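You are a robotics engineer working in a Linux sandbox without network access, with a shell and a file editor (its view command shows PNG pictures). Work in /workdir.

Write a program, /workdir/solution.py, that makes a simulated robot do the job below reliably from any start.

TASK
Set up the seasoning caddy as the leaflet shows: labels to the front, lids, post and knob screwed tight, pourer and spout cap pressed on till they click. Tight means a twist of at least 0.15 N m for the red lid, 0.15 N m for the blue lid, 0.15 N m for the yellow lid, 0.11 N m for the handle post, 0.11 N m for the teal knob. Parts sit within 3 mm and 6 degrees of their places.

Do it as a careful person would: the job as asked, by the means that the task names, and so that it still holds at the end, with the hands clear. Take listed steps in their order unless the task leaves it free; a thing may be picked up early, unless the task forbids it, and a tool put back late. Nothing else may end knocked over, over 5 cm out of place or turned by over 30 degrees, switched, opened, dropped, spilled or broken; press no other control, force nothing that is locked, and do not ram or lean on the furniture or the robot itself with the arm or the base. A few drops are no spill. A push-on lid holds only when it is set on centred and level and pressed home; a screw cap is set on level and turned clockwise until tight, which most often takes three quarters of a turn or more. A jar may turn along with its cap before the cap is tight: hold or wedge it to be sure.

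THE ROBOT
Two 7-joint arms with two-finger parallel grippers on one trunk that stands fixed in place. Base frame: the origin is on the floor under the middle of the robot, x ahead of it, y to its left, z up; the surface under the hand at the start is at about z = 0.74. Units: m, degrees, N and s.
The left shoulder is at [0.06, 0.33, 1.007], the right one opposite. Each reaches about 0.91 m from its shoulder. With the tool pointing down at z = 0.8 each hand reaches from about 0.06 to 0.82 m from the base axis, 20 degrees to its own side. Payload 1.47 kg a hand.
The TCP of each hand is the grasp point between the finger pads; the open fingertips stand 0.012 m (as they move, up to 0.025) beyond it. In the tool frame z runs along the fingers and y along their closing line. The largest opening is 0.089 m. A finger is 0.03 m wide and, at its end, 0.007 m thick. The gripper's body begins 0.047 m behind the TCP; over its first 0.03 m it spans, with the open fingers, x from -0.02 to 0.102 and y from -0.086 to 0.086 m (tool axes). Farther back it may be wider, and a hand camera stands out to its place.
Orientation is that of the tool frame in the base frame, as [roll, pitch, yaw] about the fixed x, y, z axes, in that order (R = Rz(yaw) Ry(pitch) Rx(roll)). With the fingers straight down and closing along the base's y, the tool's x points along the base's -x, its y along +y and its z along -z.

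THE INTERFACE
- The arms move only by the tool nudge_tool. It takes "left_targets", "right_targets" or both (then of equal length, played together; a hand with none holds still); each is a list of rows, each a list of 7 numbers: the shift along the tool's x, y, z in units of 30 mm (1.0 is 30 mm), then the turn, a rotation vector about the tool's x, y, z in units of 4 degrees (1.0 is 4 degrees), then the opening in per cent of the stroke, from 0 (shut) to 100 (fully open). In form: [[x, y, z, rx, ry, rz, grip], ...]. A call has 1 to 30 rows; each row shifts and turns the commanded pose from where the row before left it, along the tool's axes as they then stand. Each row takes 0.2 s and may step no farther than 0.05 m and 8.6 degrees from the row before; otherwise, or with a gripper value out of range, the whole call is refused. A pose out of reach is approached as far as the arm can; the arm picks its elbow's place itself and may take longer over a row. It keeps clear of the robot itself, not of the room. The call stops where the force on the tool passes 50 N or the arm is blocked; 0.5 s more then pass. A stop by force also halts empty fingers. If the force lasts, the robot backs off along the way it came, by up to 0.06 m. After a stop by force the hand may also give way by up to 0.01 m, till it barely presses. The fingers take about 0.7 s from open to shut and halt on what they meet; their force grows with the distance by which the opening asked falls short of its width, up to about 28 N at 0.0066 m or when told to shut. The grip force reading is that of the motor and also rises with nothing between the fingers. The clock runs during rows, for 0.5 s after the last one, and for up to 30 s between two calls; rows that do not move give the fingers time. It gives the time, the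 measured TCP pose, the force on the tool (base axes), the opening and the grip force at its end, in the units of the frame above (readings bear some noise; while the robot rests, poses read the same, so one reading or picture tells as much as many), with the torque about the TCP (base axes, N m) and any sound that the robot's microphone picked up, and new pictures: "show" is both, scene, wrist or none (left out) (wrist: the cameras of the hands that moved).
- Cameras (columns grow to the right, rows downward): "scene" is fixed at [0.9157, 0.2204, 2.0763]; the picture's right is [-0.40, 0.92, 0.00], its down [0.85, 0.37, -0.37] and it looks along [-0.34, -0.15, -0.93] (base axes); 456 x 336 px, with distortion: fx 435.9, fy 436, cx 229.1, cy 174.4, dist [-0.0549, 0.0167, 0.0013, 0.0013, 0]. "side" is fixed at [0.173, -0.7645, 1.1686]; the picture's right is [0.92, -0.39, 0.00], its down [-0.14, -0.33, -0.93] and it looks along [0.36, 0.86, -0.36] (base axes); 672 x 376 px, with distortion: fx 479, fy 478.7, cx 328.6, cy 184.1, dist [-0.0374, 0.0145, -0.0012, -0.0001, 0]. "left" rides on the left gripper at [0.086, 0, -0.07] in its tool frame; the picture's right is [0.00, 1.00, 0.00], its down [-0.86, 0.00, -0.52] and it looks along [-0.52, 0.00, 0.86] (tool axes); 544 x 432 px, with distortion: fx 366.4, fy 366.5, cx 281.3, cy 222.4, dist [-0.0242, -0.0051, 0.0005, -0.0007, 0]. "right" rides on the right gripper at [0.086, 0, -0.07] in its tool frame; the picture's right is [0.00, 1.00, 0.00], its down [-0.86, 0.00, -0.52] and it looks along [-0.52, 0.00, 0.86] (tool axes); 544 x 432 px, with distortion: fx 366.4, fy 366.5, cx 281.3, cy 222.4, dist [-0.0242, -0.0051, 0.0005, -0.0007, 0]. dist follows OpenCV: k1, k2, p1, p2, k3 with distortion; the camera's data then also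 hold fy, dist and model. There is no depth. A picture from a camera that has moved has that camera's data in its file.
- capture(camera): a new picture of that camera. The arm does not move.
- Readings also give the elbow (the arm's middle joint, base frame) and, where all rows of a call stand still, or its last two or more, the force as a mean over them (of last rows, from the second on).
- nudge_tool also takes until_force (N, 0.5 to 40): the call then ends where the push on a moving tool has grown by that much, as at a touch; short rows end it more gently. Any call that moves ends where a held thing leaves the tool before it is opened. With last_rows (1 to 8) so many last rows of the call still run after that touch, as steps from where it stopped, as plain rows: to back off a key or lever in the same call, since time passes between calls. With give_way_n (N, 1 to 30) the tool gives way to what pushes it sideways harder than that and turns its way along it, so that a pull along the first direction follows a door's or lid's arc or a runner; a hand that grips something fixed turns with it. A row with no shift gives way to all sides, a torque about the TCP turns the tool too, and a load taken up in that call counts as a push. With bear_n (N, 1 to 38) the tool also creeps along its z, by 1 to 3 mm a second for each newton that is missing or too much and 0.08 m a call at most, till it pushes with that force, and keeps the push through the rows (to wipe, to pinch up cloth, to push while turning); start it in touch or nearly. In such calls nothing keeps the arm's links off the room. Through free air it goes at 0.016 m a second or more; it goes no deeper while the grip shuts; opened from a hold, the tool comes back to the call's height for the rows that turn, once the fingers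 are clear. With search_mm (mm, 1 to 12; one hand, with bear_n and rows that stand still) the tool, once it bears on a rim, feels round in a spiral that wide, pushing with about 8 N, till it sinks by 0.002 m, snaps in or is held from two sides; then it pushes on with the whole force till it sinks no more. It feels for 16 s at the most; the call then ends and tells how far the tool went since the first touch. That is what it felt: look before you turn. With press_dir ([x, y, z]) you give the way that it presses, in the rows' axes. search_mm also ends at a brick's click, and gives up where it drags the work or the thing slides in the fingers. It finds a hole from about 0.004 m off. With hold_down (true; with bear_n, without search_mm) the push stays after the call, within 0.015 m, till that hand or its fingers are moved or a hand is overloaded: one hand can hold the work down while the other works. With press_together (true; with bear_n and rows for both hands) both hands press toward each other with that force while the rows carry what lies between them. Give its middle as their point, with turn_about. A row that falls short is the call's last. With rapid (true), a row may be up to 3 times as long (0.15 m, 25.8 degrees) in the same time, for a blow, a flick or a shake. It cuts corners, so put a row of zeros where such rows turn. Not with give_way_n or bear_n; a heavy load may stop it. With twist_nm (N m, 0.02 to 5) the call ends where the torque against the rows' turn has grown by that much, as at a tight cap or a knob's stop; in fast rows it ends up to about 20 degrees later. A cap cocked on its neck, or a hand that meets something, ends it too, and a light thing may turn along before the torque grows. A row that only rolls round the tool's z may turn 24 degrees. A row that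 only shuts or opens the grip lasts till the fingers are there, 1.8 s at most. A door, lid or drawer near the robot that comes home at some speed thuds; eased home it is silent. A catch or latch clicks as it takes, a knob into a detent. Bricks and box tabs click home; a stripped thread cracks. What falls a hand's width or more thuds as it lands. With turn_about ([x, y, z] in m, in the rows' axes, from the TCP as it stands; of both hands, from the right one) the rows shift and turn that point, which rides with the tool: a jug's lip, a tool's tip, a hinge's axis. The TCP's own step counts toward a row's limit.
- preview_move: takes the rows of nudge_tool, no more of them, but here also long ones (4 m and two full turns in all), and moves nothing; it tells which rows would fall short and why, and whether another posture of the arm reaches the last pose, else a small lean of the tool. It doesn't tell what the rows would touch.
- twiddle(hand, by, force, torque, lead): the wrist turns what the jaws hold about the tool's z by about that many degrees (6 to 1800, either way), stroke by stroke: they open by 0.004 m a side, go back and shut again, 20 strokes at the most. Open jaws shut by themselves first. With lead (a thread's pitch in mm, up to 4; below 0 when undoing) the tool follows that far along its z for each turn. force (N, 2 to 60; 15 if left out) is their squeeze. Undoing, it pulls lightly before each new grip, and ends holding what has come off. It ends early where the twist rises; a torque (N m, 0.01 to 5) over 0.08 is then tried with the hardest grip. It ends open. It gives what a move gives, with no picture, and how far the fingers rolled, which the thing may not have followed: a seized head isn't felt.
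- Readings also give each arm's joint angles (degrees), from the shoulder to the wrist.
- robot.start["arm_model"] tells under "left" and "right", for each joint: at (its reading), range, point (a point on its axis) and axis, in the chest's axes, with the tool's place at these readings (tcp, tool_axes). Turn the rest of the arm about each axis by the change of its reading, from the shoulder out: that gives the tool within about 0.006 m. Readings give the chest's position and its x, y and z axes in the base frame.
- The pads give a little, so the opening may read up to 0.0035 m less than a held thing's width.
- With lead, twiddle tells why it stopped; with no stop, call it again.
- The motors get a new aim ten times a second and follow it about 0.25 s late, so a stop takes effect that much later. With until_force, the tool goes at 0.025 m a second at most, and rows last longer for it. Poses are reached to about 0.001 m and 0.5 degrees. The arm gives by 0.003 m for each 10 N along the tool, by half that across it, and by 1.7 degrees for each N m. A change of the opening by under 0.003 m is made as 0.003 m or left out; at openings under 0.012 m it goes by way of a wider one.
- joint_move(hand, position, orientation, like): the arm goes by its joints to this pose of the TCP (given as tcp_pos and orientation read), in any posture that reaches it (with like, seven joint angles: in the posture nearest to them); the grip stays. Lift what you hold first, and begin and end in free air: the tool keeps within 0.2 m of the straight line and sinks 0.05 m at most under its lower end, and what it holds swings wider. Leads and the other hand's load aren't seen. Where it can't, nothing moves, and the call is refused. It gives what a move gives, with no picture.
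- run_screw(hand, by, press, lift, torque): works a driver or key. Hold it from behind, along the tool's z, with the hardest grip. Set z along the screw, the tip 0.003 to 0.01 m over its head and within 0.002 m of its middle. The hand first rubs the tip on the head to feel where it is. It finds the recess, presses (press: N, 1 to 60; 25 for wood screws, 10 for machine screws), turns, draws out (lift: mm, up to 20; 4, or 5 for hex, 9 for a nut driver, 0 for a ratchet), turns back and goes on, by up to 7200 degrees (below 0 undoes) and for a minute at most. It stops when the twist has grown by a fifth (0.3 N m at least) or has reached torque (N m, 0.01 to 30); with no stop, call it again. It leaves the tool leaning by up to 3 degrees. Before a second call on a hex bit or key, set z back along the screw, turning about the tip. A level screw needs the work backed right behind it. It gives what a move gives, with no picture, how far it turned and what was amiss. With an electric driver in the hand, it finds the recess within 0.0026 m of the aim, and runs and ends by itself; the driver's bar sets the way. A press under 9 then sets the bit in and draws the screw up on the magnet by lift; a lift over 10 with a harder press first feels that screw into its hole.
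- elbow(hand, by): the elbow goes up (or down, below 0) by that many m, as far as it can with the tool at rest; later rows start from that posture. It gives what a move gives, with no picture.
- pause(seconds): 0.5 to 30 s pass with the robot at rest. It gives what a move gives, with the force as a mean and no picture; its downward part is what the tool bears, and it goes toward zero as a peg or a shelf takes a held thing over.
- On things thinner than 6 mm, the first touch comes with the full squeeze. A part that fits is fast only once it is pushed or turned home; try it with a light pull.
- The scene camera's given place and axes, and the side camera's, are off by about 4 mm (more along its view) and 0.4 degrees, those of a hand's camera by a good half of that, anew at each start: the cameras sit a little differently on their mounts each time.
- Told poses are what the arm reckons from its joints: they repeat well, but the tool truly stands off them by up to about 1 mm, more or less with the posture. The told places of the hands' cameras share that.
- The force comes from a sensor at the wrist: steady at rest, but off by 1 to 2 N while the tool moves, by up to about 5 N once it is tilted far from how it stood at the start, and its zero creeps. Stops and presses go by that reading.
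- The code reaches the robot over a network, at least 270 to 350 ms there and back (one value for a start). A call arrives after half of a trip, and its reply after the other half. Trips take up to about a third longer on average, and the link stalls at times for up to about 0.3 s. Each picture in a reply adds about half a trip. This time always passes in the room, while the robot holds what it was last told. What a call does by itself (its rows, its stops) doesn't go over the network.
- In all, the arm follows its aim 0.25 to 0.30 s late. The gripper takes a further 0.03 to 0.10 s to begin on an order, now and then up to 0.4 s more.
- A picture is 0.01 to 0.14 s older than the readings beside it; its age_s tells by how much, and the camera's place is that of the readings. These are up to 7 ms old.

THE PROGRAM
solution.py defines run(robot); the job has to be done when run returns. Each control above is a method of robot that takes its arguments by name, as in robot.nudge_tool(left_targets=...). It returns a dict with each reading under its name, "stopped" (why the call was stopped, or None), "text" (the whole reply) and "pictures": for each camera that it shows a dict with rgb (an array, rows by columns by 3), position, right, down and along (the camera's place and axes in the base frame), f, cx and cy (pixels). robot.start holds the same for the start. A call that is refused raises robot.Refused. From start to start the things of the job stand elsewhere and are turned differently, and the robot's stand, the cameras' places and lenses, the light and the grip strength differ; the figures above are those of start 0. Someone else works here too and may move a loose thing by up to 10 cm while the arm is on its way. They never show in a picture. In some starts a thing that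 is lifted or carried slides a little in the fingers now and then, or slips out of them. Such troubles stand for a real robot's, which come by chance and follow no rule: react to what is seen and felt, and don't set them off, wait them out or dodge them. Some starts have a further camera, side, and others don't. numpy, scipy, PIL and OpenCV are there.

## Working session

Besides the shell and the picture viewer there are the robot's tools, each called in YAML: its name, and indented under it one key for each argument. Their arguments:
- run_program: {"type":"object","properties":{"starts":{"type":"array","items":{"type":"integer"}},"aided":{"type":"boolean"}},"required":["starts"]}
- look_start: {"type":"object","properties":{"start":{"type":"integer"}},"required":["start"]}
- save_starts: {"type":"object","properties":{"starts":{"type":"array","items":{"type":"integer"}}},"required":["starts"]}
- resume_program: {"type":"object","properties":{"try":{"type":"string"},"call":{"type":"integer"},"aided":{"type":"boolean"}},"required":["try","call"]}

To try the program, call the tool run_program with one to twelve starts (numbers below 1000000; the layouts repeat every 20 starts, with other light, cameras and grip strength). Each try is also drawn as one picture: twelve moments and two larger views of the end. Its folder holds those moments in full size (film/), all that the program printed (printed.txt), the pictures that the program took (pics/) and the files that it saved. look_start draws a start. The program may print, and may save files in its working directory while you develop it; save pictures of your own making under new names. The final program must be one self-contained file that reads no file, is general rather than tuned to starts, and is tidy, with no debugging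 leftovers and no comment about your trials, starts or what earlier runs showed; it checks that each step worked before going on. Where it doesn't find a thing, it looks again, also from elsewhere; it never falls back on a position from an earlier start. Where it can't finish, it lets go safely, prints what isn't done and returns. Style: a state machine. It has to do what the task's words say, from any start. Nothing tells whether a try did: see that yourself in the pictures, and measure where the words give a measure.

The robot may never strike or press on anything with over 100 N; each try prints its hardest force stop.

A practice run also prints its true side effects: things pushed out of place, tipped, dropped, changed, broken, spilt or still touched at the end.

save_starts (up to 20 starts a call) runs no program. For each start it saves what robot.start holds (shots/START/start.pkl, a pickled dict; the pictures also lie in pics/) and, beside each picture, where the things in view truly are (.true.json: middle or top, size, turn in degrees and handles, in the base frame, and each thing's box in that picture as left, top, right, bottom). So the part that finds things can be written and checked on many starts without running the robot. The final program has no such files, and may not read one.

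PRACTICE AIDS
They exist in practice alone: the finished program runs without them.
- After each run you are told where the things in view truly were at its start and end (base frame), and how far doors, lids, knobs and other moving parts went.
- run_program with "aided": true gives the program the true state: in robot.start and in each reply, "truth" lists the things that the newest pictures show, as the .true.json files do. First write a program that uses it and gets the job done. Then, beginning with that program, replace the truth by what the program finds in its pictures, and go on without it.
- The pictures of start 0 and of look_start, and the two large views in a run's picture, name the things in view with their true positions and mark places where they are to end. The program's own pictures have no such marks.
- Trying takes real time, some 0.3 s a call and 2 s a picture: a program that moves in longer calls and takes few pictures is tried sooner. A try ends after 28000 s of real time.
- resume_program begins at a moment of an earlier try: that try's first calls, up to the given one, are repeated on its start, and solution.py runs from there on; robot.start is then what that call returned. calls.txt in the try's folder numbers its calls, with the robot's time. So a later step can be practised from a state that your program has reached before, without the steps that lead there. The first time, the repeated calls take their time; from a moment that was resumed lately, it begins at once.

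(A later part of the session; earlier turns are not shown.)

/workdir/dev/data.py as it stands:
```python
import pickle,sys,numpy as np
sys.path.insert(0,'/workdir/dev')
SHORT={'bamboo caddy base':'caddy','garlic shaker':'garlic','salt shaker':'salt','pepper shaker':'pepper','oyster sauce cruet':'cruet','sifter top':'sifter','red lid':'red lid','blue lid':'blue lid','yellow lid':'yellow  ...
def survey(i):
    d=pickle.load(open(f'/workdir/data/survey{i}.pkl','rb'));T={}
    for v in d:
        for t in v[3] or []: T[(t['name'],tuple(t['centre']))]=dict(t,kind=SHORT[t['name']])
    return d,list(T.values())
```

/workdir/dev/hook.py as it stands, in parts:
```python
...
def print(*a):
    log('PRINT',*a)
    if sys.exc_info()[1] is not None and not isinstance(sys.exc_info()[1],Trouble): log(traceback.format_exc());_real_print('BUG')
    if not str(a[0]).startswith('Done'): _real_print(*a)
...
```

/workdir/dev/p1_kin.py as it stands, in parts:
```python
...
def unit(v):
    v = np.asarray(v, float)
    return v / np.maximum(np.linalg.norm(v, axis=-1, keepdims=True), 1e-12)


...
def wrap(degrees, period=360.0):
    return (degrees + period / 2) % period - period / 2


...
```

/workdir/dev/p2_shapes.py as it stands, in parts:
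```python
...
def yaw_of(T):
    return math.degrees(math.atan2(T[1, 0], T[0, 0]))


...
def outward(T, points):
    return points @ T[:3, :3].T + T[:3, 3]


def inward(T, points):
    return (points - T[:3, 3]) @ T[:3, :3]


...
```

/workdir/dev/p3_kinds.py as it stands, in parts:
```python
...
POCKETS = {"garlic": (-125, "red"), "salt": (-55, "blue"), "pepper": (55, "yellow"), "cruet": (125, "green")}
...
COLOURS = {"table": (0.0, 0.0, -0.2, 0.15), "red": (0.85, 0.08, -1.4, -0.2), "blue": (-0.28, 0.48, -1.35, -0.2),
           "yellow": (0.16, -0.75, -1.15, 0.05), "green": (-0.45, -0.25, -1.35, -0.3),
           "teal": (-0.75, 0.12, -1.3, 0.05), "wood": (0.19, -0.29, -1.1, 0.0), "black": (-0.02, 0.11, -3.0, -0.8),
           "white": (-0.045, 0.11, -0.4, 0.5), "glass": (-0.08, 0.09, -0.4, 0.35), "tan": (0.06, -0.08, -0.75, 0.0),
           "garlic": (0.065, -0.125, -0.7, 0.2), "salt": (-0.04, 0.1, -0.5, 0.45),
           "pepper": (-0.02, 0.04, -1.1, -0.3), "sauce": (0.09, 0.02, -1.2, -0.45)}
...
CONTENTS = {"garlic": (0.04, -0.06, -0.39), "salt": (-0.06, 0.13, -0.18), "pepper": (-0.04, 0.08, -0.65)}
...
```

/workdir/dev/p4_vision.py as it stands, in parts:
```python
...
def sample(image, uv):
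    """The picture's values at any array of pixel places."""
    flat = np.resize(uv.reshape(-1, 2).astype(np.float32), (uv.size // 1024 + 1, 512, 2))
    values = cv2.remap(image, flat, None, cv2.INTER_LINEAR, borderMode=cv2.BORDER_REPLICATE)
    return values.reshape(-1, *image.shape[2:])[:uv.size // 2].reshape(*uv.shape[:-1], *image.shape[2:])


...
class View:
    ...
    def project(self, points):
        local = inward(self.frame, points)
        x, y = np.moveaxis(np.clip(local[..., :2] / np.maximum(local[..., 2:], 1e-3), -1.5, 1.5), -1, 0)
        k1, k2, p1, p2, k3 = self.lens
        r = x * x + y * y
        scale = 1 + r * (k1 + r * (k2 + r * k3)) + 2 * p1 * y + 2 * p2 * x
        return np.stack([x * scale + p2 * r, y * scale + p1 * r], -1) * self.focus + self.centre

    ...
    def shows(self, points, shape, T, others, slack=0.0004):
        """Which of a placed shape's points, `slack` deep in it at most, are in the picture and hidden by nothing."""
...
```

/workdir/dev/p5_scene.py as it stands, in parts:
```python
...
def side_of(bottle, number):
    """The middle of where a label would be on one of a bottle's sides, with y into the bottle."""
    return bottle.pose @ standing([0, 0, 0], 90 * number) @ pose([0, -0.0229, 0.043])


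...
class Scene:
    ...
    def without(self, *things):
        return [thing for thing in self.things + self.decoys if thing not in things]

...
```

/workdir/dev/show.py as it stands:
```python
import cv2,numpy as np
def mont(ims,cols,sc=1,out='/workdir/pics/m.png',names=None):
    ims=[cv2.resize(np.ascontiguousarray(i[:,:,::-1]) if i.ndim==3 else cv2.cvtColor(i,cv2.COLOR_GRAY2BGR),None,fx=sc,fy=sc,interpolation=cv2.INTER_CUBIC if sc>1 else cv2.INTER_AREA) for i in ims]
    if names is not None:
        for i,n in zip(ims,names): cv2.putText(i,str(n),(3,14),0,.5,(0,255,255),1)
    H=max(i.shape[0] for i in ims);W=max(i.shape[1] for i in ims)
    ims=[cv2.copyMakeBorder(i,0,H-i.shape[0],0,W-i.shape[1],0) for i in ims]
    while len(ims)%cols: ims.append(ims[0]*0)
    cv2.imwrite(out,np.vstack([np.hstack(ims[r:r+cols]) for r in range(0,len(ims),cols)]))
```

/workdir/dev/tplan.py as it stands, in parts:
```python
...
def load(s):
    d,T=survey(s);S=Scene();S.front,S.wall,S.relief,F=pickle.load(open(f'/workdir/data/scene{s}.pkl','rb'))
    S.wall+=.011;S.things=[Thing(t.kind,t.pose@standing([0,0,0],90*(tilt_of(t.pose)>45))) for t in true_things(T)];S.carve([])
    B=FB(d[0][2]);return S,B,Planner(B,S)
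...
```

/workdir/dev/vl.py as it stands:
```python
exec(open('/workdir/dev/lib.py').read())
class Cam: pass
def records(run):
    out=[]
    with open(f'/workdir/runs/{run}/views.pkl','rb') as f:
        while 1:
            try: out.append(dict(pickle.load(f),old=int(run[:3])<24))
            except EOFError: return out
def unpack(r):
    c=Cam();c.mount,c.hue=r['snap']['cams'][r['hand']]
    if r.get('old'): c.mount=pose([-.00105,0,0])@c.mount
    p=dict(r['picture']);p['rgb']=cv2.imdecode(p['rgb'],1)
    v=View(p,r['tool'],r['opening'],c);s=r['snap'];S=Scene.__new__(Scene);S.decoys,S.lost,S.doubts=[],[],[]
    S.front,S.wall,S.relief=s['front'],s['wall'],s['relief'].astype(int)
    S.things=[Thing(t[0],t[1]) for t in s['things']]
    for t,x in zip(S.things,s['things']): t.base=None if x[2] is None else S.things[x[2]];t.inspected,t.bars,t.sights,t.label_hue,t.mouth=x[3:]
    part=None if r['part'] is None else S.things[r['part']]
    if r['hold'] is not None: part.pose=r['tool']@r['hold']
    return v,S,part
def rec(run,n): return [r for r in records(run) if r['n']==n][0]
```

```bash
cd /workdir; cat dev/p4_vision.py
```

```text
TINT = np.array([[1, -1, 0], [0, -1, 1], [1 / 3, 1 / 3, 1 / 3]], np.float32)
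CAMERA_PLACE = np.array([0.086, 0, -0.07])
# Straight pieces of a wide open finger's outline as the camera sees it, in mm along the tool's axes.
FINGER_OUTLINE = np.array([[(11.0, 44.4, 11.15), (-9.0, 44.4, 11.15)], [(-14.95, 44.4, 7.0), (-14.95, 44.4, -9.0)],
                           [(13.95, 48.0, 11.75), (13.95, 51.5, 11.75)], [(13.95, 52.45, 11.0), (13.95, 52.45, -1.0)],
                           [(13.95, 53.4, -7.0), (13.95, 53.4, -16.0)]])


def sample(image, uv):
    """The picture's values at any array of pixel places."""
    flat = np.resize(uv.reshape(-1, 2).astype(np.float32), (uv.size // 1024 + 1, 512, 2))
    values = cv2.remap(image, flat, None, cv2.INTER_LINEAR, borderMode=cv2.BORDER_REPLICATE)
    return values.reshape(-1, *image.shape[2:])[:uv.size // 2].reshape(*uv.shape[:-1], *image.shape[2:])


def table_in(image, hue, widths):
    """The table's hue in a picture, sought from a guess, with a coarse map of tints and of where it shows."""
    small = cv2.resize(np.log(image + 8) @ TINT.T, None, fx=0.125, fy=0.125, interpolation=cv2.INTER_AREA)
    rough = np.abs(small[..., 2] - cv2.medianBlur(small[..., 2], 5))
    for width in widths:
        weight = np.exp(-np.sum((small[..., :2] - hue) ** 2, axis=2) / (2 * width ** 2) - (rough / 0.04) ** 2)
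        weight = np.float32(weight * (small[..., 2] > 3.9) + 1e-9)
        hue = np.average(small[..., :2].reshape(-1, 2), axis=0, weights=weight.ravel())
    return hue, small, weight


def tints(image, hue):
    """Redness, blueness and brightness of each pixel against the table round it, on a log scale."""
    _, small, weight = table_in(image, hue, (0.03,))
    table = np.r_[hue, np.average(small[..., 2], weights=weight)]
    for blur, amount in ((10, [0.02, 0.02, 1e-3]), (3, [0.3, 0.3, 0.02])):
        table = (cv2.GaussianBlur(weight[..., None] * small, (0, 0), blur) + amount * table) / (
            cv2.GaussianBlur(weight, (0, 0), blur)[..., None] + amount)
    return np.log(image + 8) @ TINT.T - cv2.resize(np.float32(table), image.shape[1::-1])


def likeness(tint, colour):
    """How well tints fit a colour, from 0 to 1; cameras differ in how strong they make it."""
    hue, (darkest, brightest) = np.array(COLOURS[colour][:2], np.float32), COLOURS[colour][2:]
    strength = np.clip(tint[..., :2] @ hue / (hue @ hue + 1e-9), 0.55, 1.4)
    spread = 0.03 + 0.12 * np.linalg.norm(hue)
    off = np.maximum(np.maximum(darkest - tint[..., 2], tint[..., 2] - brightest), 0) / 0.15
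    like = np.exp(-0.5 * (np.sum((tint[..., :2] - strength[..., None] * hue) ** 2, axis=-1) / spread ** 2 + off ** 2))
    return like if colour == "table" else like * (1 - likeness(tint, "table"))


def twisted(T, twist):
    """A pose shifted, and turned about its own origin, along the base's axes."""
    return pose(T[:3, 3] + twist[:3], Rotation.from_rotvec(twist[3:]).as_matrix() @ T[:3, :3])


def aimed(eye, target, yaw):
    """A tool pose, turned as near to `yaw` as it can be, whose camera sees a target from this place."""
    R = pointing_down(yaw)
    ray, wanted = R @ unit([-0.42, 0, 1]), unit(target - eye)
    axis = unit(np.cross(ray, wanted))
    R = turn(axis, angle_about(axis, ray, wanted)) @ R
    return pose(eye - R @ CAMERA_PLACE, R)


def told_mount(picture, tool):
    axes = Rotation.from_matrix(np.array([picture["right"], picture["down"], picture["along"]]).T)
    return np.linalg.solve(tool, pose(picture["position"], axes.as_matrix()))


class Camera:
    """What is known of a hand's camera: its mount on the tool, and the hue that it gives the table."""

    def __init__(self, picture, tool):
        self.mount, self.hue = told_mount(picture, tool), np.array([0.07, -0.16])

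    def calibrate(self, views):
        """Takes both from views over the table with the fingers wide open, and gives these views anew."""
        told = np.array([told_mount(view.picture, view.tool) for view in views])
        self.mount = pose(told[:, :3, 3].mean(axis=0), Rotation.from_matrix(told[:, :3, :3]).mean().as_matrix())
        self.hue = np.median([table_in(view.image, self.hue, (0.08, 0.05, 0.03, 0.03))[0] for view in views], axis=0)
        view = View(views[0].picture, pose(), views[0].opening, self)
        view.image = np.mean([view.image for view in views], axis=0)
        ends = np.vstack([FINGER_OUTLINE, FINGER_OUTLINE * [1, -1, 1]]) / 1000
        points = np.linspace(ends[:, 0], ends[:, 1], 10).reshape(-1, 3)
        tangents = np.tile(unit(ends[:, 1] - ends[:, 0]), (10, 1))
        free = np.diag([0.008, 0.006, 0.008, 0.004, 0.004, 0.004])
        seen_at, support = fit(lambda T: [Outline(view, T, points, tangents)], pose(), free)
        if support > 0.5:
            self.mount = np.linalg.solve(seen_at, self.mount)
        return [View(view.picture, view.tool, view.opening, self) for view in views]


class View:
    """A picture of a hand's camera, with the tool's pose and the fingers' opening."""

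    def __init__(self, picture, tool, opening, camera):
        self.picture, self.tool, self.opening = picture, tool, opening
        self.frame = tool @ camera.mount
        self.eye = self.frame[:3, 3]
        self.focus = np.array([picture["f"], picture.get("fy", picture["f"])])
        self.centre = np.array([picture["cx"], picture["cy"]])
        self.lens = picture.get("dist", np.zeros(5))
        self.image = cv2.GaussianBlur(picture["rgb"].astype(np.float32), (0, 0), 0.7)
        self.size = np.array(self.image.shape[1::-1])
        self.tint = tints(self.image, camera.hue)
        self.likeness = functools.lru_cache(maxsize=2)(functools.partial(likeness, self.tint))
        self.drawn = None, None

    def project(self, points):
        local = inward(self.frame, points)
        x, y = np.moveaxis(np.clip(local[..., :2] / np.maximum(local[..., 2:], 1e-3), -1.5, 1.5), -1, 0)
        k1, k2, p1, p2, k3 = self.lens
        r = x * x + y * y
        scale = 1 + r * (k1 + r * (k2 + r * k3)) + 2 * p1 * y + 2 * p2 * x
        return np.stack([x * scale + p2 * r, y * scale + p1 * r], -1) * self.focus + self.centre

    def frames(self, uv, border=3):
        return ((uv > border) & (uv < self.size - 1 - border)).all(axis=-1)

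    def depths(self, things):
        """For each pixel, the distance beyond which the fingers or one of these things hide everything."""
        state = [thing.pose.tobytes() for thing in things]
        if self.drawn[0] == state:
            return self.drawn[1]
        depth = np.full(self.size[::-1], np.inf, np.float32)
        self.drawn = state, depth
        parts = [(np.linalg.norm(wire - self.eye, axis=1).max(), wire)
                 for shape, T in [(gripper(self.opening), self.tool)] + [(t.shape, t.pose) for t in things]
                 for wire in (outward(T, prism.wire) for prism in shape.in_sight)]
        for far, wire in sorted(parts, key=lambda part: -part[0]):
            hull = cv2.convexHull(np.rint(self.project(wire)).astype(np.int32))
            cv2.fillConvexPoly(depth, hull, float(far))
            cv2.polylines(depth, [hull], True, float(far), 7)
        return depth

    def pixels(self, points):
        """Each point's row and column, and whether it is in the picture."""
        uv = self.project(points)
        column, row = np.moveaxis(np.clip(np.rint(uv), 0, self.size - 1).astype(int), -1, 0)
        return (row, column), self.frames(uv)

    def plainly_shows(self, points, things):
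        """Each point's pixel, and whether the point lies before the fingers and all of these things."""
        at, inside = self.pixels(points)
        return at, inside & (self.depths(things)[at] > np.linalg.norm(points - self.eye, axis=-1))

    def shows(self, points, shape, T, others, slack=0.0004):
        """Which of a placed shape's points, `slack` deep in it at most, are in the picture and hidden by nothing."""
        seen = self.frames(self.project(points))
        way = outward(T, shape.middle) - self.eye
        for other, at, grown in [(shape, T, -slack), (gripper(self.opening), self.tool, 0.002)] + [
                (thing.shape, thing.pose, 0.002) for thing in others]:
            middle = outward(at, other.middle) - self.eye
            aside = middle - way * np.clip(middle @ way / (way @ way), 0, 1)
            if not seen.any() or np.linalg.norm(aside) > shape.radius + other.radius:
                continue
            eye, local = inward(at, self.eye), inward(at, points)
            for prism in other.in_sight:
                seen &= ~prism.hides(eye, local, grown)
        return seen


class Outline:
    """Edges that a body at T should show in a view, and how they move in it with the body."""

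    def __init__(self, view, T, points, tangents):
        self.view, self.points, self.tangents = view, outward(T, points), tangents
        self.uv = view.project(self.points)
        slopes = (view.project(self.points[:, None] + 1e-4 * np.eye(3)) - self.uv[:, None]) / 1e-4
        along = np.einsum("ni,nij->nj", tangents @ T[:3, :3].T, slopes)
        self.normals = unit(along[:, ::-1] * [1, -1])
        self.push = np.einsum("nij,nj->ni", slopes, self.normals)
        self.motion = np.c_[self.push, np.cross(self.points - T[:3, 3], self.push)]
        self.length = np.minimum(np.linalg.norm(along, axis=1) * EDGE_SPACING / 2.5, 1)

    def contrast(self, reach):
        """The steps in colour across each edge, every half pixel to `reach` pixels either side."""
        offsets = np.arange(-2 * reach - 1, 2 * reach + 2) / 2
        line = sample(self.view.image, self.uv[:, None] + offsets[:, None] * self.normals[:, None])
        middle = line[:, 2 * reach - 3:2 * reach + 6].mean(axis=(1, 2))
        return np.linalg.norm(line[:, 2:] - line[:, :-2], axis=2) / (middle[:, None] + 25)

    def offsets(self, reach):
        """How many pixels away the nearest clear edge lies, and how clear it is, from 0 to 1."""
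        step = self.contrast(reach + 1)
        before, here, after = step[:, :-2], step[:, 1:-1], step[:, 2:]
        places = np.arange(-2 * reach - 1, 2 * reach + 2) / 2 + 0.25 * (after - before) / np.maximum(
            2 * here - before - after, 1e-6)
        clear = np.where((here >= before) & (here > after), here ** 2 / (here ** 2 + FAINT ** 2), 0)
        best = np.argmax(clear * np.sqrt(here) / (1 + (places / reach) ** 2), axis=1)[:, None]
        return np.clip(np.take_along_axis(places, best, 1)[:, 0], -9, 9), np.take_along_axis(clear, best, 1)[:, 0]

    def measure(self, reach=2):
        """The offsets, and the weight that each deserves."""
        offsets, clear = self.offsets(reach)
        return offsets, self.length * clear / (1 + (offsets / (0.45 * reach)) ** 2) ** 2


def outlines(shape, T, views, others):
    found = []
    for view in views:
        if view.frames(view.project(outward(T, shape.middle)), -1500 * shape.radius):
            eye = inward(T, view.eye)
            points, tangents = (np.vstack(a) for a in zip(*(p.edge_points(eye) for p in shape.prisms if p.edges)))
            seen = view.shows(outward(T, points), shape, T, others)
            if seen.any():
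                found.append(Outline(view, T, points[seen], tangents[seen]))
    return found


def imprint(shape, T, view, others):
    """A placed shape's clear edges just where a view shows them, as points and directions in the shape's frame."""
    for outline in outlines(shape, T, [view], others):
        offsets, clear = outline.offsets(3)
        points = outline.points + outline.push * (offsets / dot(outline.push, outline.push))[:, None]
        kept = (clear > 0.4) & (np.abs(offsets) < 3)
        if kept.any():
            return inward(T, points[kept]), outline.tangents[kept]
    return None


def fit(outlines_at, T, free):
    """Moves a body till its edges lie on those seen. `free` holds the twists by which it may be off at most.

    Gives the pose and the share of its edges that the pictures bear out."""
    found = outlines_at(T)
    if not found:
        return T, 0.0
    motion = np.vstack([o.motion for o in found]) @ free.T
    spans = np.abs(motion).max(axis=0)
    reach = int(min(spans.sum(), 60)) + 3
    step = np.vstack([np.sqrt(np.minimum(o.contrast(reach), 0.4)) * o.length[:, None] for o in found])
    pitch = max(1.0, (np.prod(2 * spans[spans > 3] + 1) / 6000) ** (1 / max(np.sum(spans > 3), 1)))
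    grid = np.stack(np.meshgrid(*(np.linspace(-1, 1, 2 * math.ceil(s / pitch) + 1) if s > 3 else 0.0
                                  for s in spans)), -1)
    grid, some = grid.reshape(-1, len(free)), np.arange(0, len(step), 1 + len(step) // 500)
    columns = np.clip(np.rint(2 * (grid @ motion[some].T + reach)), 0, 4 * reach).astype(int)
    amount = grid[np.argmax(step[some, columns].sum(axis=1) * (1 - 0.02 * dot(grid, grid)))]
    for reach in (4, 3, 2, 2):
        found = outlines_at(twisted(T, amount @ free))
        if not found:
            return T, 0.0
        motion = np.vstack([o.motion for o in found]) @ free.T
        offsets, weights = (np.concatenate(a) for a in zip(*(o.measure(reach) for o in found)))
        amount = amount + np.linalg.solve((motion.T * weights) @ motion + np.eye(len(free)),
                                          (motion.T * weights) @ offsets - amount)
    return twisted(T, amount @ free), weights.sum() / max(sum(o.length.sum() for o in found), 12)


def on_table(shift, degrees=0.0):
    """The twists of a thing that stays on the table."""
    return np.diag([shift, shift, 0, 0, 0, math.radians(degrees)])[[0, 1, 5] if degrees else [0, 1]]


def agreement(shape, T, views, others):
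    """How well the pictures show a placed shape's colours, from 0 to 1, and how many times over they show it."""
    shares, shown = [], []
    for prism, points, normals in shape.paint:
        points, total, like = outward(T, points), 0.0, 0.0
        for view in views:
            facing = dot(normals @ T[:3, :3].T, unit(view.eye - points))
            weight = facing * (facing > 0.2) * view.shows(points, shape, T, others)
            like += weight @ likeness(sample(view.tint, view.project(points)), prism.colour)
            total += weight.sum()
        if total > 1:
            shares.append(like / total)
        shown.append(total / len(points))
    return np.mean(shares) if shares else 0.0, np.mean(shown)


def colour_layers(shape, rest):
    """Level cuts through a resting shape: colour, height, points inside and points just outside."""
    layers = []
    for prism, points, normals in shape.paint:
        wire, top = outward(rest, prism.wire), outward(rest, points[normals @ rest[2, :3] > 0.6])
        hull = cv2.convexHull(wire[:, :2].astype(np.float32))[:, 0]
        rim = np.linspace(hull, np.roll(hull, 1, axis=0), 4).reshape(-1, 2)
        centre = (hull.min(axis=0) + hull.max(axis=0)) / 2
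        around = rim + 0.007 * unit(rim - centre)
        if len(top) > 2:
            layers.append((prism.colour, top[:, 2].mean(), top[:, :2], around))
        heights = np.arange(wire[:, 2].min() + 0.015, wire[:, 2].max() - 0.025, 0.04)
        for z in [wire[:, 2].max()] if rest[2, 2] < -0.5 else heights:
            layers.append((prism.colour, z, centre + 0.7 * (rim - centre), around))
    return layers


def likely_places(kind, rest, views, others, low, high, count):
    """The poses on the table between two corners at which a kind's colours show best from above."""
    cell, shape = 0.003, SHAPES[kind]
    rest = pose([*-outward(rest, shape.middle)[:2], 0]) @ rest
    margin = math.ceil(shape.radius / cell) + 4
    xs, ys = (np.arange(a - margin * cell, b + margin * cell, cell) for a, b in zip(low, high))
    layers, maps = colour_layers(shape, rest), []
    for colour, z, _, _ in layers:
        grid = np.stack(np.broadcast_arrays(xs[:, None], ys, z), -1)
        maps.append(colour_map(colour, grid, views, others))
    period = PERIODS.get(kind, 1) if rest[2, 2] > 0.5 else 360
    yaws, scores = np.arange(0.0, period, np.clip(0.6 / shape.radius, 3, 15)), []
    for yaw in yaws:
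        score = 0.0
        for like, (_, _, inside, around) in zip(maps, layers):
            kernel = np.zeros((2 * margin + 1,) * 2, np.float32)
            for points, weight in ((inside, 1.0), (around, -0.8)):
                cells = np.rint(points @ turn(UP, yaw)[:2, :2].T / cell).astype(int) + margin
                np.add.at(kernel, tuple(cells.T), weight / len(points))
            score = score + cv2.filter2D(like, -1, kernel)
        scores.append(score[margin:-margin, margin:-margin] / len(layers))
    best, places = np.max(scores, axis=0), []
    while len(places) < count and best.max() > 0.08:
        i, j = np.unravel_index(best.argmax(), best.shape)
        yaw = yaws[np.argmax([score[i, j] for score in scores])]
        places.append((best[i, j], standing([xs[i + margin], ys[j + margin], 0], yaw) @ rest))
        best[max(i - 7, 0):i + 8, max(j - 7, 0):j + 8] = 0
    return places


def colour_map(colour, points, views, others):
    """How much each point shows a colour, over the views that have it in plain sight."""
    like, seen = 0.0, 0.5
    for view in views:
        at, free = view.plainly_shows(points, others)
        like, seen = like + free * view.likeness(colour)[at], seen + free
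    return np.float32(like / seen)
```

```bash
cd /workdir; export OMP_NUM_THREADS=1 OPENBLAS_NUM_THREADS=1; cat dev/lib.py | head -60; cat > /tmp/a.py <<'E'
exec(open('/workdir/dev/vl.py').read())
np.set_printoptions(precision=2,suppress=True,linewidth=200)
ims=[];names=[]
for r in records('026_start1'):
    if r['n']>115: break
    c=[t for t in r['snap']['things'] if t[0]=='cruet']
    if not c: continue
    t=c[0];tr=[x for x in r['truth'] if x['kind']=='cruet']
    print(r['n'],r['state'],r['hand'],'yaw %.0f'%yaw_of(t[1]),t[4],t[5],[x['yaw'] for x in tr])
    if r['n'] in (89,93,97,99,102,105,109,114):
        v,S,p=unpack(r);ims.append(cv2.imdecode(r['picture']['rgb'],1));names.append(str(r['n']))
mont(ims,4,names=names)
E
python3 /tmp/a.py
```

```text
import glob,sys,os
sys.path.insert(0,'/workdir/dev')
for f in sorted(glob.glob('/workdir/dev/p[0-9]_*.py')): exec(compile(open(f).read(),f,'exec'))
from data import *
from show import mont
np.set_printoptions(precision=2,suppress=True,linewidth=170)
def toolof(st,h): return pose(st[h+'_tcp_pos'],Rotation.from_euler('xyz',st[h+'_orientation'],degrees=True).as_matrix())
class TT:
    def __init__(s,kind,T): s.kind=s.name=kind;s.shape=SHAPES[kind];s.pose=T
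def true_things(T):
    out=[]
    for t in T:
        c=np.array(t['centre'])
        if t['tilt']>45: P=pose(c,turn(UP,t['yaw'])@turn([0,1,0],90.))@pose([0,0,-t['size'][2]/2])
        else: P=standing([c[0],c[1],t['foot_top_z'][0]],t['yaw'])
        out.append(TT(t['kind'],P));out[-1].t=t
    return out
NOM=pose([.086,0,-.07],Rotation.from_matrix(np.array([[0,1,0],[-.8557,0,-.5175],[-.5175,0,.8557]]).T).as_matrix())
def told(p): return pose(p['position'],Rotation.from_matrix(np.array([p['right'],p['down'],p['along']]).T).as_matrix())
def load_views(i):
    d,T=survey(i);V=[]
    for h in HANDS[::-1]:
        c=[Camera(p,toolof(st,h)) for g,p,st,_ in d if g==h][0];W=c.calibrate([View(p,toolof(st,h),st[h+'_opening'],c) for g,p,st,_ in d if g==h])
        for v in W: v.hand=h
        V+=W
    return V,true_things(T)
def fit_thing(t,V,TH,free,T=None):
    oth=[x for x in TH if x is not t]
    return fit(lambda T:outlines(t.shape,T,V,oth),t.pose if T is None else T,free)
def draw(v,things,sc=1,crop=None):
    im=cv2.resize(np.clip(v.image,0,255).astype(np.uint8),None,fx=sc,fy=sc,interpolation=cv2.INTER_CUBIC)
    for t in things:
      for o in outlines(t.shape,t.pose,[v],[x for x in things if x is not t]):
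        for u in (o.uv+.5)*sc-.5: cv2.circle(im,(int(round(u[0])),int(round(u[1]))),0 if sc<3 else 1,(255,0,255),-1)
    if crop is not None:
        c=v.project(outward(crop[0].pose,crop[0].shape.middle))*sc
        im=cv2.getRectSubPix(im,(crop[1],crop[1]),(float(c[0]),float(c[1])))
    return im
62 inspect left yaw 68 [0.02 0.   0.   0.  ] [0.59 0.   0.   0.39] [159.0]
66 approach left yaw 68 [0.02 0.   0.   0.  ] [0.59 0.   0.   0.39] [159.0]
68 approach left yaw 70 [0.02 0.   0.   0.02] [0.59 0.   0.   0.4 ] [159.0]
72 grasp left yaw 70 [0.02 0.   0.   0.02] [0.59 0.   0.   0.4 ] [159.0]
74 grasp left yaw 70 [0.02 0.   0.   0.02] [0.59 0.   0.   0.4 ] [159.0]
78 seat left yaw 70 [0.02 0.   0.   0.02] [0.59 0.   0.   0.4 ] [159.0]
83 check left yaw 70 [0.02 0.   0.   0.02] [0.59 0.   0.   0.4 ] [159.0]
89 inspect left yaw 70 [0.02 0.   0.   0.02] [0.59 0.   0.   0.4 ] [159.0]
93 inspect left yaw 68 [0.02 0.   0.   0.02] [0.59 0.   0.54 0.4 ] [159.0]
97 approach left yaw 69 [0.02 0.   0.   0.02] [0.59 0.   0.54 0.54] [159.0]
99 approach left yaw 68 [0.02 0.   0.01 0.02] [0.59 0.   0.54 0.54] [159.0]
103 grasp left yaw 68 [0.02 0.   0.01 0.02] [0.59 0.   0.54 0.54] [159.0]
105 grasp left yaw 68 [0.02 0.   0.01 0.02] [0.59 0.   0.54 0.54] [159.0]
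109 seat left yaw -87 [0.02 0.   0.12 0.02] [0.59 0.   0.54 0.54] [3.0]
114 check left yaw -87 [0.02 0.   0.12 0.02] [0.59 0.   0.54 0.54] [4.0]
```

View /workdir/pics/m.png

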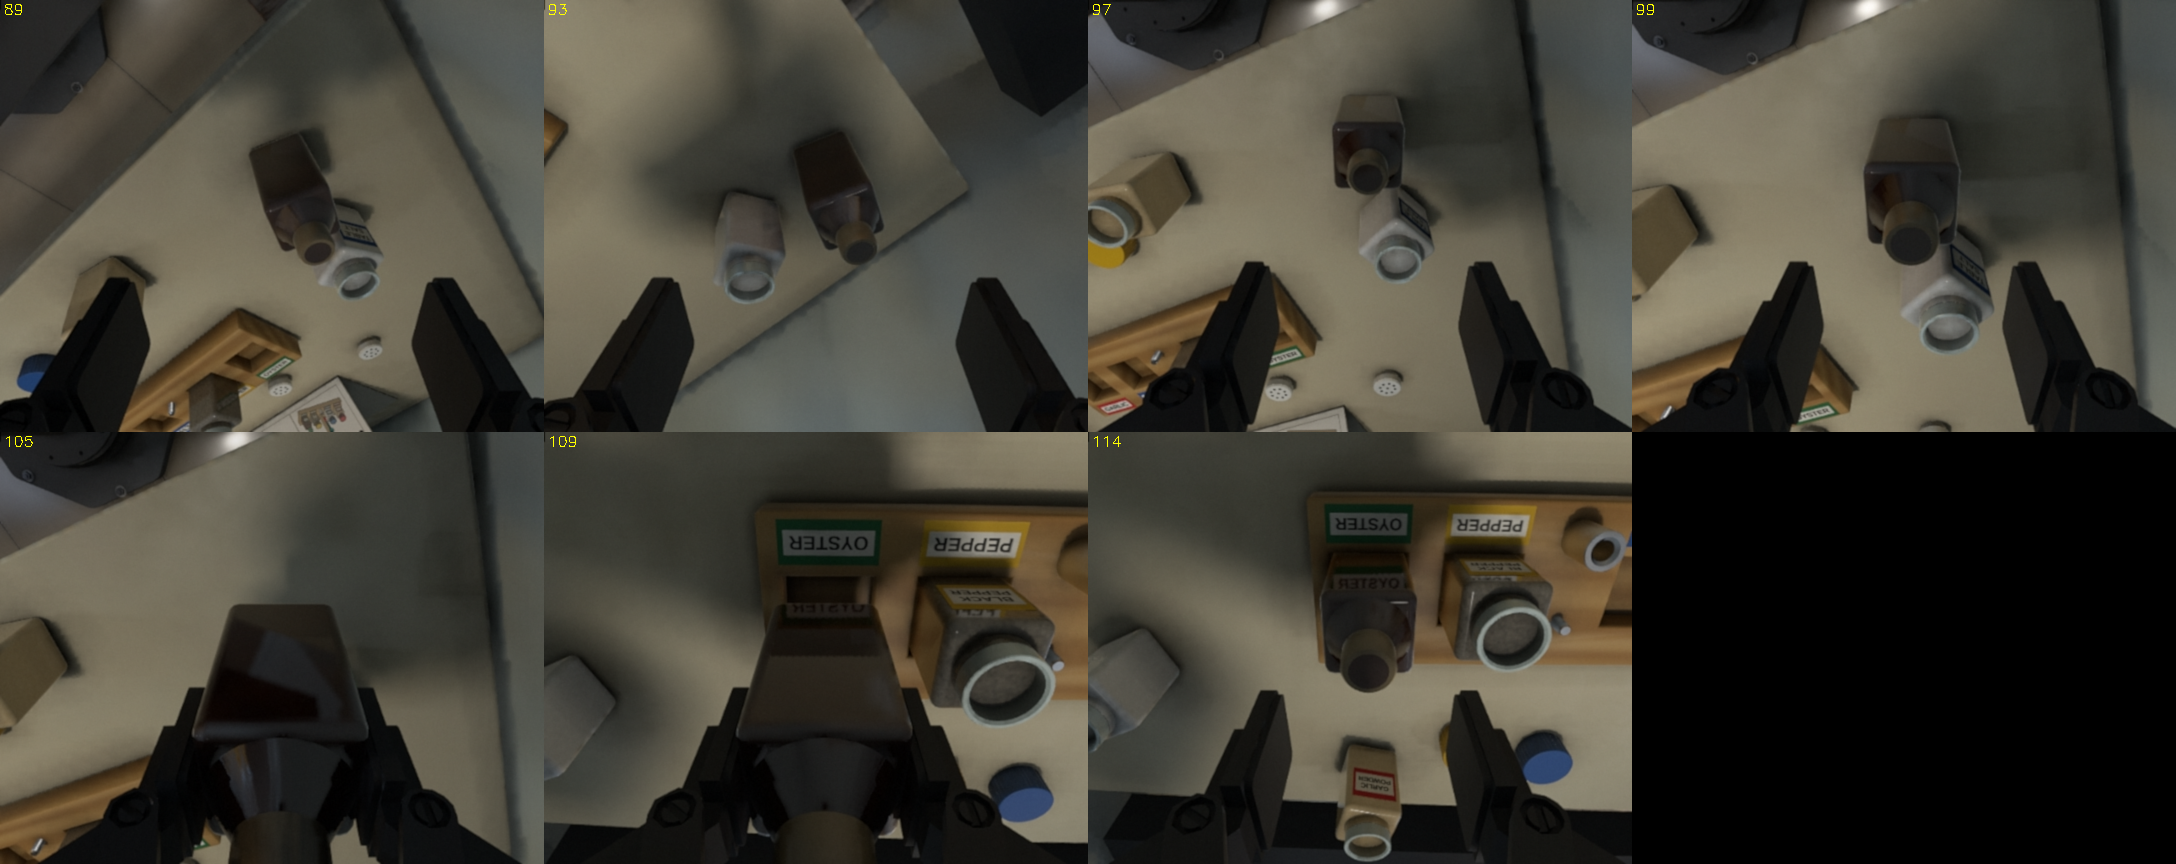

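```bash
cd /workdir; export OMP_NUM_THREADS=1 OPENBLAS_NUM_THREADS=1; cat > dev/labelset.py <<'E'
exec(open('/workdir/dev/vl.py').read())
import sys
out=[]
runs=sorted(os.path.basename(p) for p in glob.glob('/workdir/runs/02[456]_start*') if os.path.exists(p+'/views.pkl'))[int(sys.argv[1])::2]
across, up = np.meshgrid(np.linspace(-0.022, 0.022, 23), np.linspace(-0.024, 0.024, 49))
a2,u2=np.meshgrid(np.linspace(-0.011, 0.011, 6), np.linspace(-0.016, 0.016, 17))
for run in runs:
    R=records(run); first=[r for r in R if any(t[0]=='caddy' for t in r['snap']['things'])]
    if not first: continue
    for r in R:
        if r['n']>260: break
        survey=not r['snap']['things']
        if survey: r=dict(r,snap=first[0]['snap'])
        v,S,p=unpack(r)
        for b in S.things:
            if b.kind not in POCKETS: continue
            tr=[x for x in r['truth'] if x['kind']==b.kind]
            if not tr or tr[0]['tilt']>50 or np.linalg.norm(b.middle-tr[0]['centre'])>.005: continue
            for k in range(4):
                side=side_of(b,k);facing=-unit(inward(side,v.eye))[1]
                pts=outward(side,np.stack([a2,0*u2,u2],-1))
                if facing>.2 and v.shows(pts.reshape(-1,3),b.shape,b.pose,S.without(b)).mean()>.95:
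                    P=outward(side,np.stack([across,0*up,up],-1))
                    d=wrap(yaw_of(b.pose)+90*k-tr[0]['yaw'],360)
                    out.append(dict(run=run,n=r['n'],state=r['state'],kind=b.kind,facing=facing,dist=np.linalg.norm(v.eye-side[:3,3]),label=abs(d)<45,seated=bool(b.base) or (b is p and r['state'] in('seat',)),
                        tint=sample(v.tint,v.project(P)).astype(np.float16),rgb=sample(v.image,v.project(P)).astype(np.uint8),t=sample(v.tint,v.project(pts))))
pickle.dump(out,open(f'/workdir/data/labels{sys.argv[1]}.pkl','wb'));print(len(out))
E
(python3 dev/labelset.py 0 & python3 dev/labelset.py 1; wait)
```

```text
1281
1360
```

```bash
cd /workdir; export OMP_NUM_THREADS=1 OPENBLAS_NUM_THREADS=1; cat > /tmp/a.py <<'E'
exec(open('/workdir/dev/vl.py').read())
D=sum((pickle.load(open(f'/workdir/data/labels{i}.pkl','rb')) for i in (0,1)),[])
def old(d):
    shades = np.array([[*unit(COLOURS[colour][:2]), -0.4] for _, colour in POCKETS.values()]).T
    rows=d['t'].mean(axis=1)@shades
    return np.max(np.minimum(rows[:5].max(axis=0), rows[-5:].max(axis=0)) - rows[5:-5].min(axis=0))
for d in D: d['old']=old(d)
for k in POCKETS:
  for lo,hi in ((.2,.3),(.3,.4),(.4,.55),(.55,1)):
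    p=[d['old'] for d in D if d['kind']==k and d['label'] and lo<=d['facing']<hi];n=[d['old'] for d in D if d['kind']==k and not d['label'] and lo<=d['facing']<hi]
    print(k,lo,'pos',len(p),np.percentile(p,[0,5,50]) if p else '','neg',len(n),np.percentile(n,[50,95,99,100]) if n else '')
neg=sorted([d for d in D if not d['label']],key=lambda d:-d['old'])[:16]
pos=sorted([d for d in D if d['label'] and d['facing']>.3],key=lambda d:d['old'])[:16]
cp=sorted([d for d in D if d['label'] and d['kind']=='cruet'],key=lambda d:d['old'])[:16]
ims=[cv2.resize(np.clip(d['rgb'][::-1]*1.4,0,255).astype(np.uint8),(120,130),interpolation=cv2.INTER_CUBIC) for d in neg+pos+cp]
mont(ims,16,names=['%.2f f%.2f'%(d['old'],d['facing']) for d in neg+pos+cp])
for d in neg[:10]+pos[:8]: print(d['run'],d['n'],d['state'],d['kind'],'%.2f'%d['dist'],d['label'])
E
python3 /tmp/a.py
```

```text
garlic 0.2 pos 35 [0.07 0.1  0.39] neg 125 [0.01 0.07 0.1  0.12]
garlic 0.3 pos 37 [0.22 0.32 0.63] neg 111 [0.01 0.05 0.06 0.06]
garlic 0.4 pos 59 [0.25 0.3  0.69] neg 111 [0.01 0.05 0.09 0.13]
garlic 0.55 pos 51 [0.41 0.52 0.91] neg 129 [0.01 0.03 0.05 0.06]
salt 0.2 pos 43 [0.03 0.05 0.22] neg 152 [0.01 0.05 0.09 0.17]
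salt 0.3 pos 56 [0.07 0.12 0.3 ] neg 140 [0.01 0.02 0.07 0.16]
salt 0.4 pos 42 [0.21 0.26 0.57] neg 104 [0.01 0.03 0.04 0.06]
salt 0.55 pos 44 [0.3  0.3  0.86] neg 129 [0.01 0.03 0.04 0.05]
pepper 0.2 pos 44 [0.12 0.17 0.39] neg 155 [0.01 0.04 0.05 0.06]
pepper 0.3 pos 38 [0.29 0.4  0.69] neg 139 [0.01 0.03 0.06 0.1 ]
pepper 0.4 pos 40 [0.51 0.55 0.76] neg 108 [0.01 0.06 0.08 0.08]
pepper 0.55 pos 40 [0.41 0.71 1.14] neg 98 [0.01 0.04 0.05 0.07]
cruet 0.2 pos 26 [0.14 0.15 0.31] neg 134 [0.01 0.07 0.12 0.13]
cruet 0.3 pos 23 [0.42 0.43 0.56] neg 138 [0.01 0.08 0.15 0.19]
cruet 0.4 pos 43 [0.24 0.48 0.85] neg 144 [0.02 0.08 0.11 0.12]
cruet 0.55 pos 19 [0.74 0.74 0.98] neg 84 [0.03 0.14 0.2  0.29]
026_start19 85 inspect cruet 0.32 False
026_start35 155 check cruet 0.20 False
026_start2 121 grasp cruet 0.11 False
026_start37 101 seat cruet 0.11 False
025_start22 123 seat cruet 0.11 False
024_start7 150 check cruet 0.20 False
025_start34 126 check salt 0.17 False
026_start34 119 seat salt 0.15 False
026_start19 120 search cruet 0.40 False
025_start30 207 approach cruet 0.26 False
024_start1 100 approach salt 0.30 True
024_start12 48 survey salt 0.38 True
026_start12 48 survey salt 0.38 True
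025_start31 36 survey salt 0.42 True
026_start12 52 survey salt 0.40 True
024_start12 52 survey salt 0.40 True
024_start12 44 survey salt 0.44 True
026_start12 44 survey salt 0.44 True
```

View /workdir/pics/m.png

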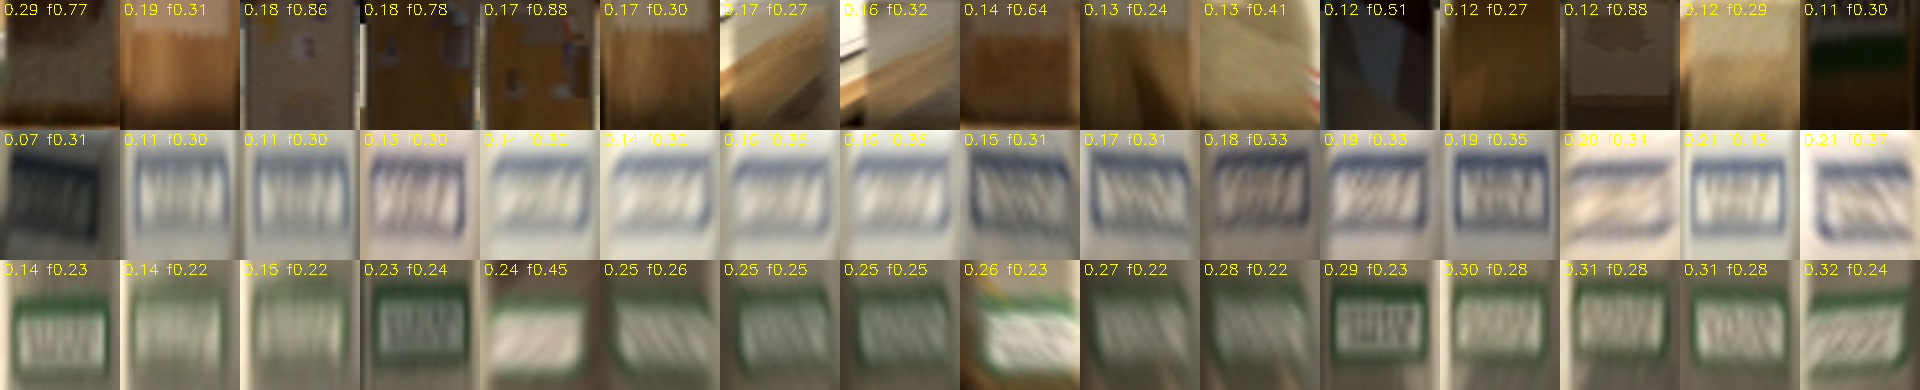

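```bash
cd /workdir; export OMP_NUM_THREADS=1 OPENBLAS_NUM_THREADS=1; cat > /tmp/a.py <<'E'
exec(open('/workdir/dev/vl.py').read())
D=sum((pickle.load(open(f'/workdir/data/labels{i}.pkl','rb')) for i in (0,1)),[])
def sc(d,w,mode):
    cs=[POCKETS[k][1] for k in (['cruet'] if d['kind']=='cruet' else CONTENTS)]
    shades = np.array([[*unit(COLOURS[colour][:2]), w] for colour in cs]).T
    rows=d['t'].mean(axis=1)@shades
    mid=rows[5:-5].min(axis=0) if mode==0 else np.median(rows[5:-5],axis=0) if mode==1 else np.mean(rows[6:-6],axis=0)
    return np.max(np.minimum(rows[:5].max(axis=0), rows[-5:].max(axis=0)) - mid)
for w,mode in ((-.4,0),(-.4,1),(-.4,2),(-.2,1),(0,1),(-.8,1)):
  print(w,mode)
  for d in D: d['s']=sc(d,w,mode)
  for lo,hi in ((.2,.3),(.3,.4),(.4,.55),(.55,1)):
    p=[d['s'] for d in D if d['label'] and lo<=d['facing']<hi];n=[d['s'] for d in D if not d['label'] and lo<=d['facing']<hi]
    print('  ',lo,'pos',len(p),np.percentile(p,[0,2,10,50]) if p else '','neg',len(n),np.percentile(n,[50,95,99,100]) if n else '')
E
python3 /tmp/a.py
```

```text
-0.4 0
   0.2 pos 148 [0.02 0.06 0.11 0.32] neg 566 [0.01 0.05 0.08 0.17]
   0.3 pos 154 [0.07 0.13 0.21 0.48] neg 528 [0.01 0.04 0.06 0.16]
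   0.4 pos 184 [0.21 0.25 0.38 0.71] neg 467 [0.01 0.05 0.08 0.13]
   0.55 pos 154 [0.3  0.31 0.55 0.96] neg 440 [0.01 0.04 0.05 0.1 ]
-0.4 1
   0.2 pos 148 [-0.01  0.02  0.06  0.28] neg 566 [0.   0.04 0.08 0.16]
   0.3 pos 154 [0.05 0.1  0.18 0.42] neg 528 [0.   0.02 0.05 0.1 ]
   0.4 pos 184 [0.17 0.2  0.36 0.67] neg 467 [0.   0.03 0.05 0.12]
   0.55 pos 154 [0.26 0.27 0.5  0.86] neg 440 [0.   0.03 0.04 0.09]
-0.4 2
   0.2 pos 148 [-0.01  0.    0.06  0.29] neg 566 [0.   0.04 0.07 0.16]
   0.3 pos 154 [0.03 0.1  0.17 0.44] neg 528 [0.   0.02 0.05 0.1 ]
   0.4 pos 184 [0.14 0.19 0.36 0.67] neg 467 [0.   0.03 0.05 0.12]
   0.55 pos 154 [0.25 0.27 0.5  0.87] neg 440 [0.   0.03 0.04 0.09]
-0.2 1
   0.2 pos 148 [-0.01  0.01  0.05  0.22] neg 566 [0.   0.02 0.05 0.13]
   0.3 pos 154 [0.04 0.07 0.14 0.35] neg 528 [0.   0.02 0.03 0.06]
   0.4 pos 184 [0.13 0.16 0.3  0.55] neg 467 [0.   0.02 0.03 0.09]
   0.55 pos 154 [0.2  0.21 0.41 0.75] neg 440 [0.   0.02 0.04 0.07]
0 1
   0.2 pos 148 [-0.01 -0.    0.03  0.14] neg 566 [0.   0.01 0.02 0.06]
   0.3 pos 154 [0.03 0.04 0.09 0.26] neg 528 [0.   0.01 0.02 0.05]
   0.4 pos 184 [0.08 0.11 0.23 0.44] neg 467 [0.   0.01 0.03 0.06]
   0.55 pos 154 [0.15 0.16 0.31 0.64] neg 440 [0.   0.02 0.04 0.05]
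-0.8 1
   0.2 pos 148 [-0.02  0.04  0.1   0.41] neg 566 [-0.    0.04  0.08  0.13]
   0.3 pos 154 [0.06 0.15 0.26 0.63] neg 528 [-0.01  0.03  0.1   0.16]
   0.4 pos 184 [0.25 0.29 0.47 0.86] neg 467 [-0.    0.04  0.08  0.18]
   0.55 pos 154 [0.35 0.38 0.67 1.08] neg 440 [-0.    0.04  0.09  0.25]
```

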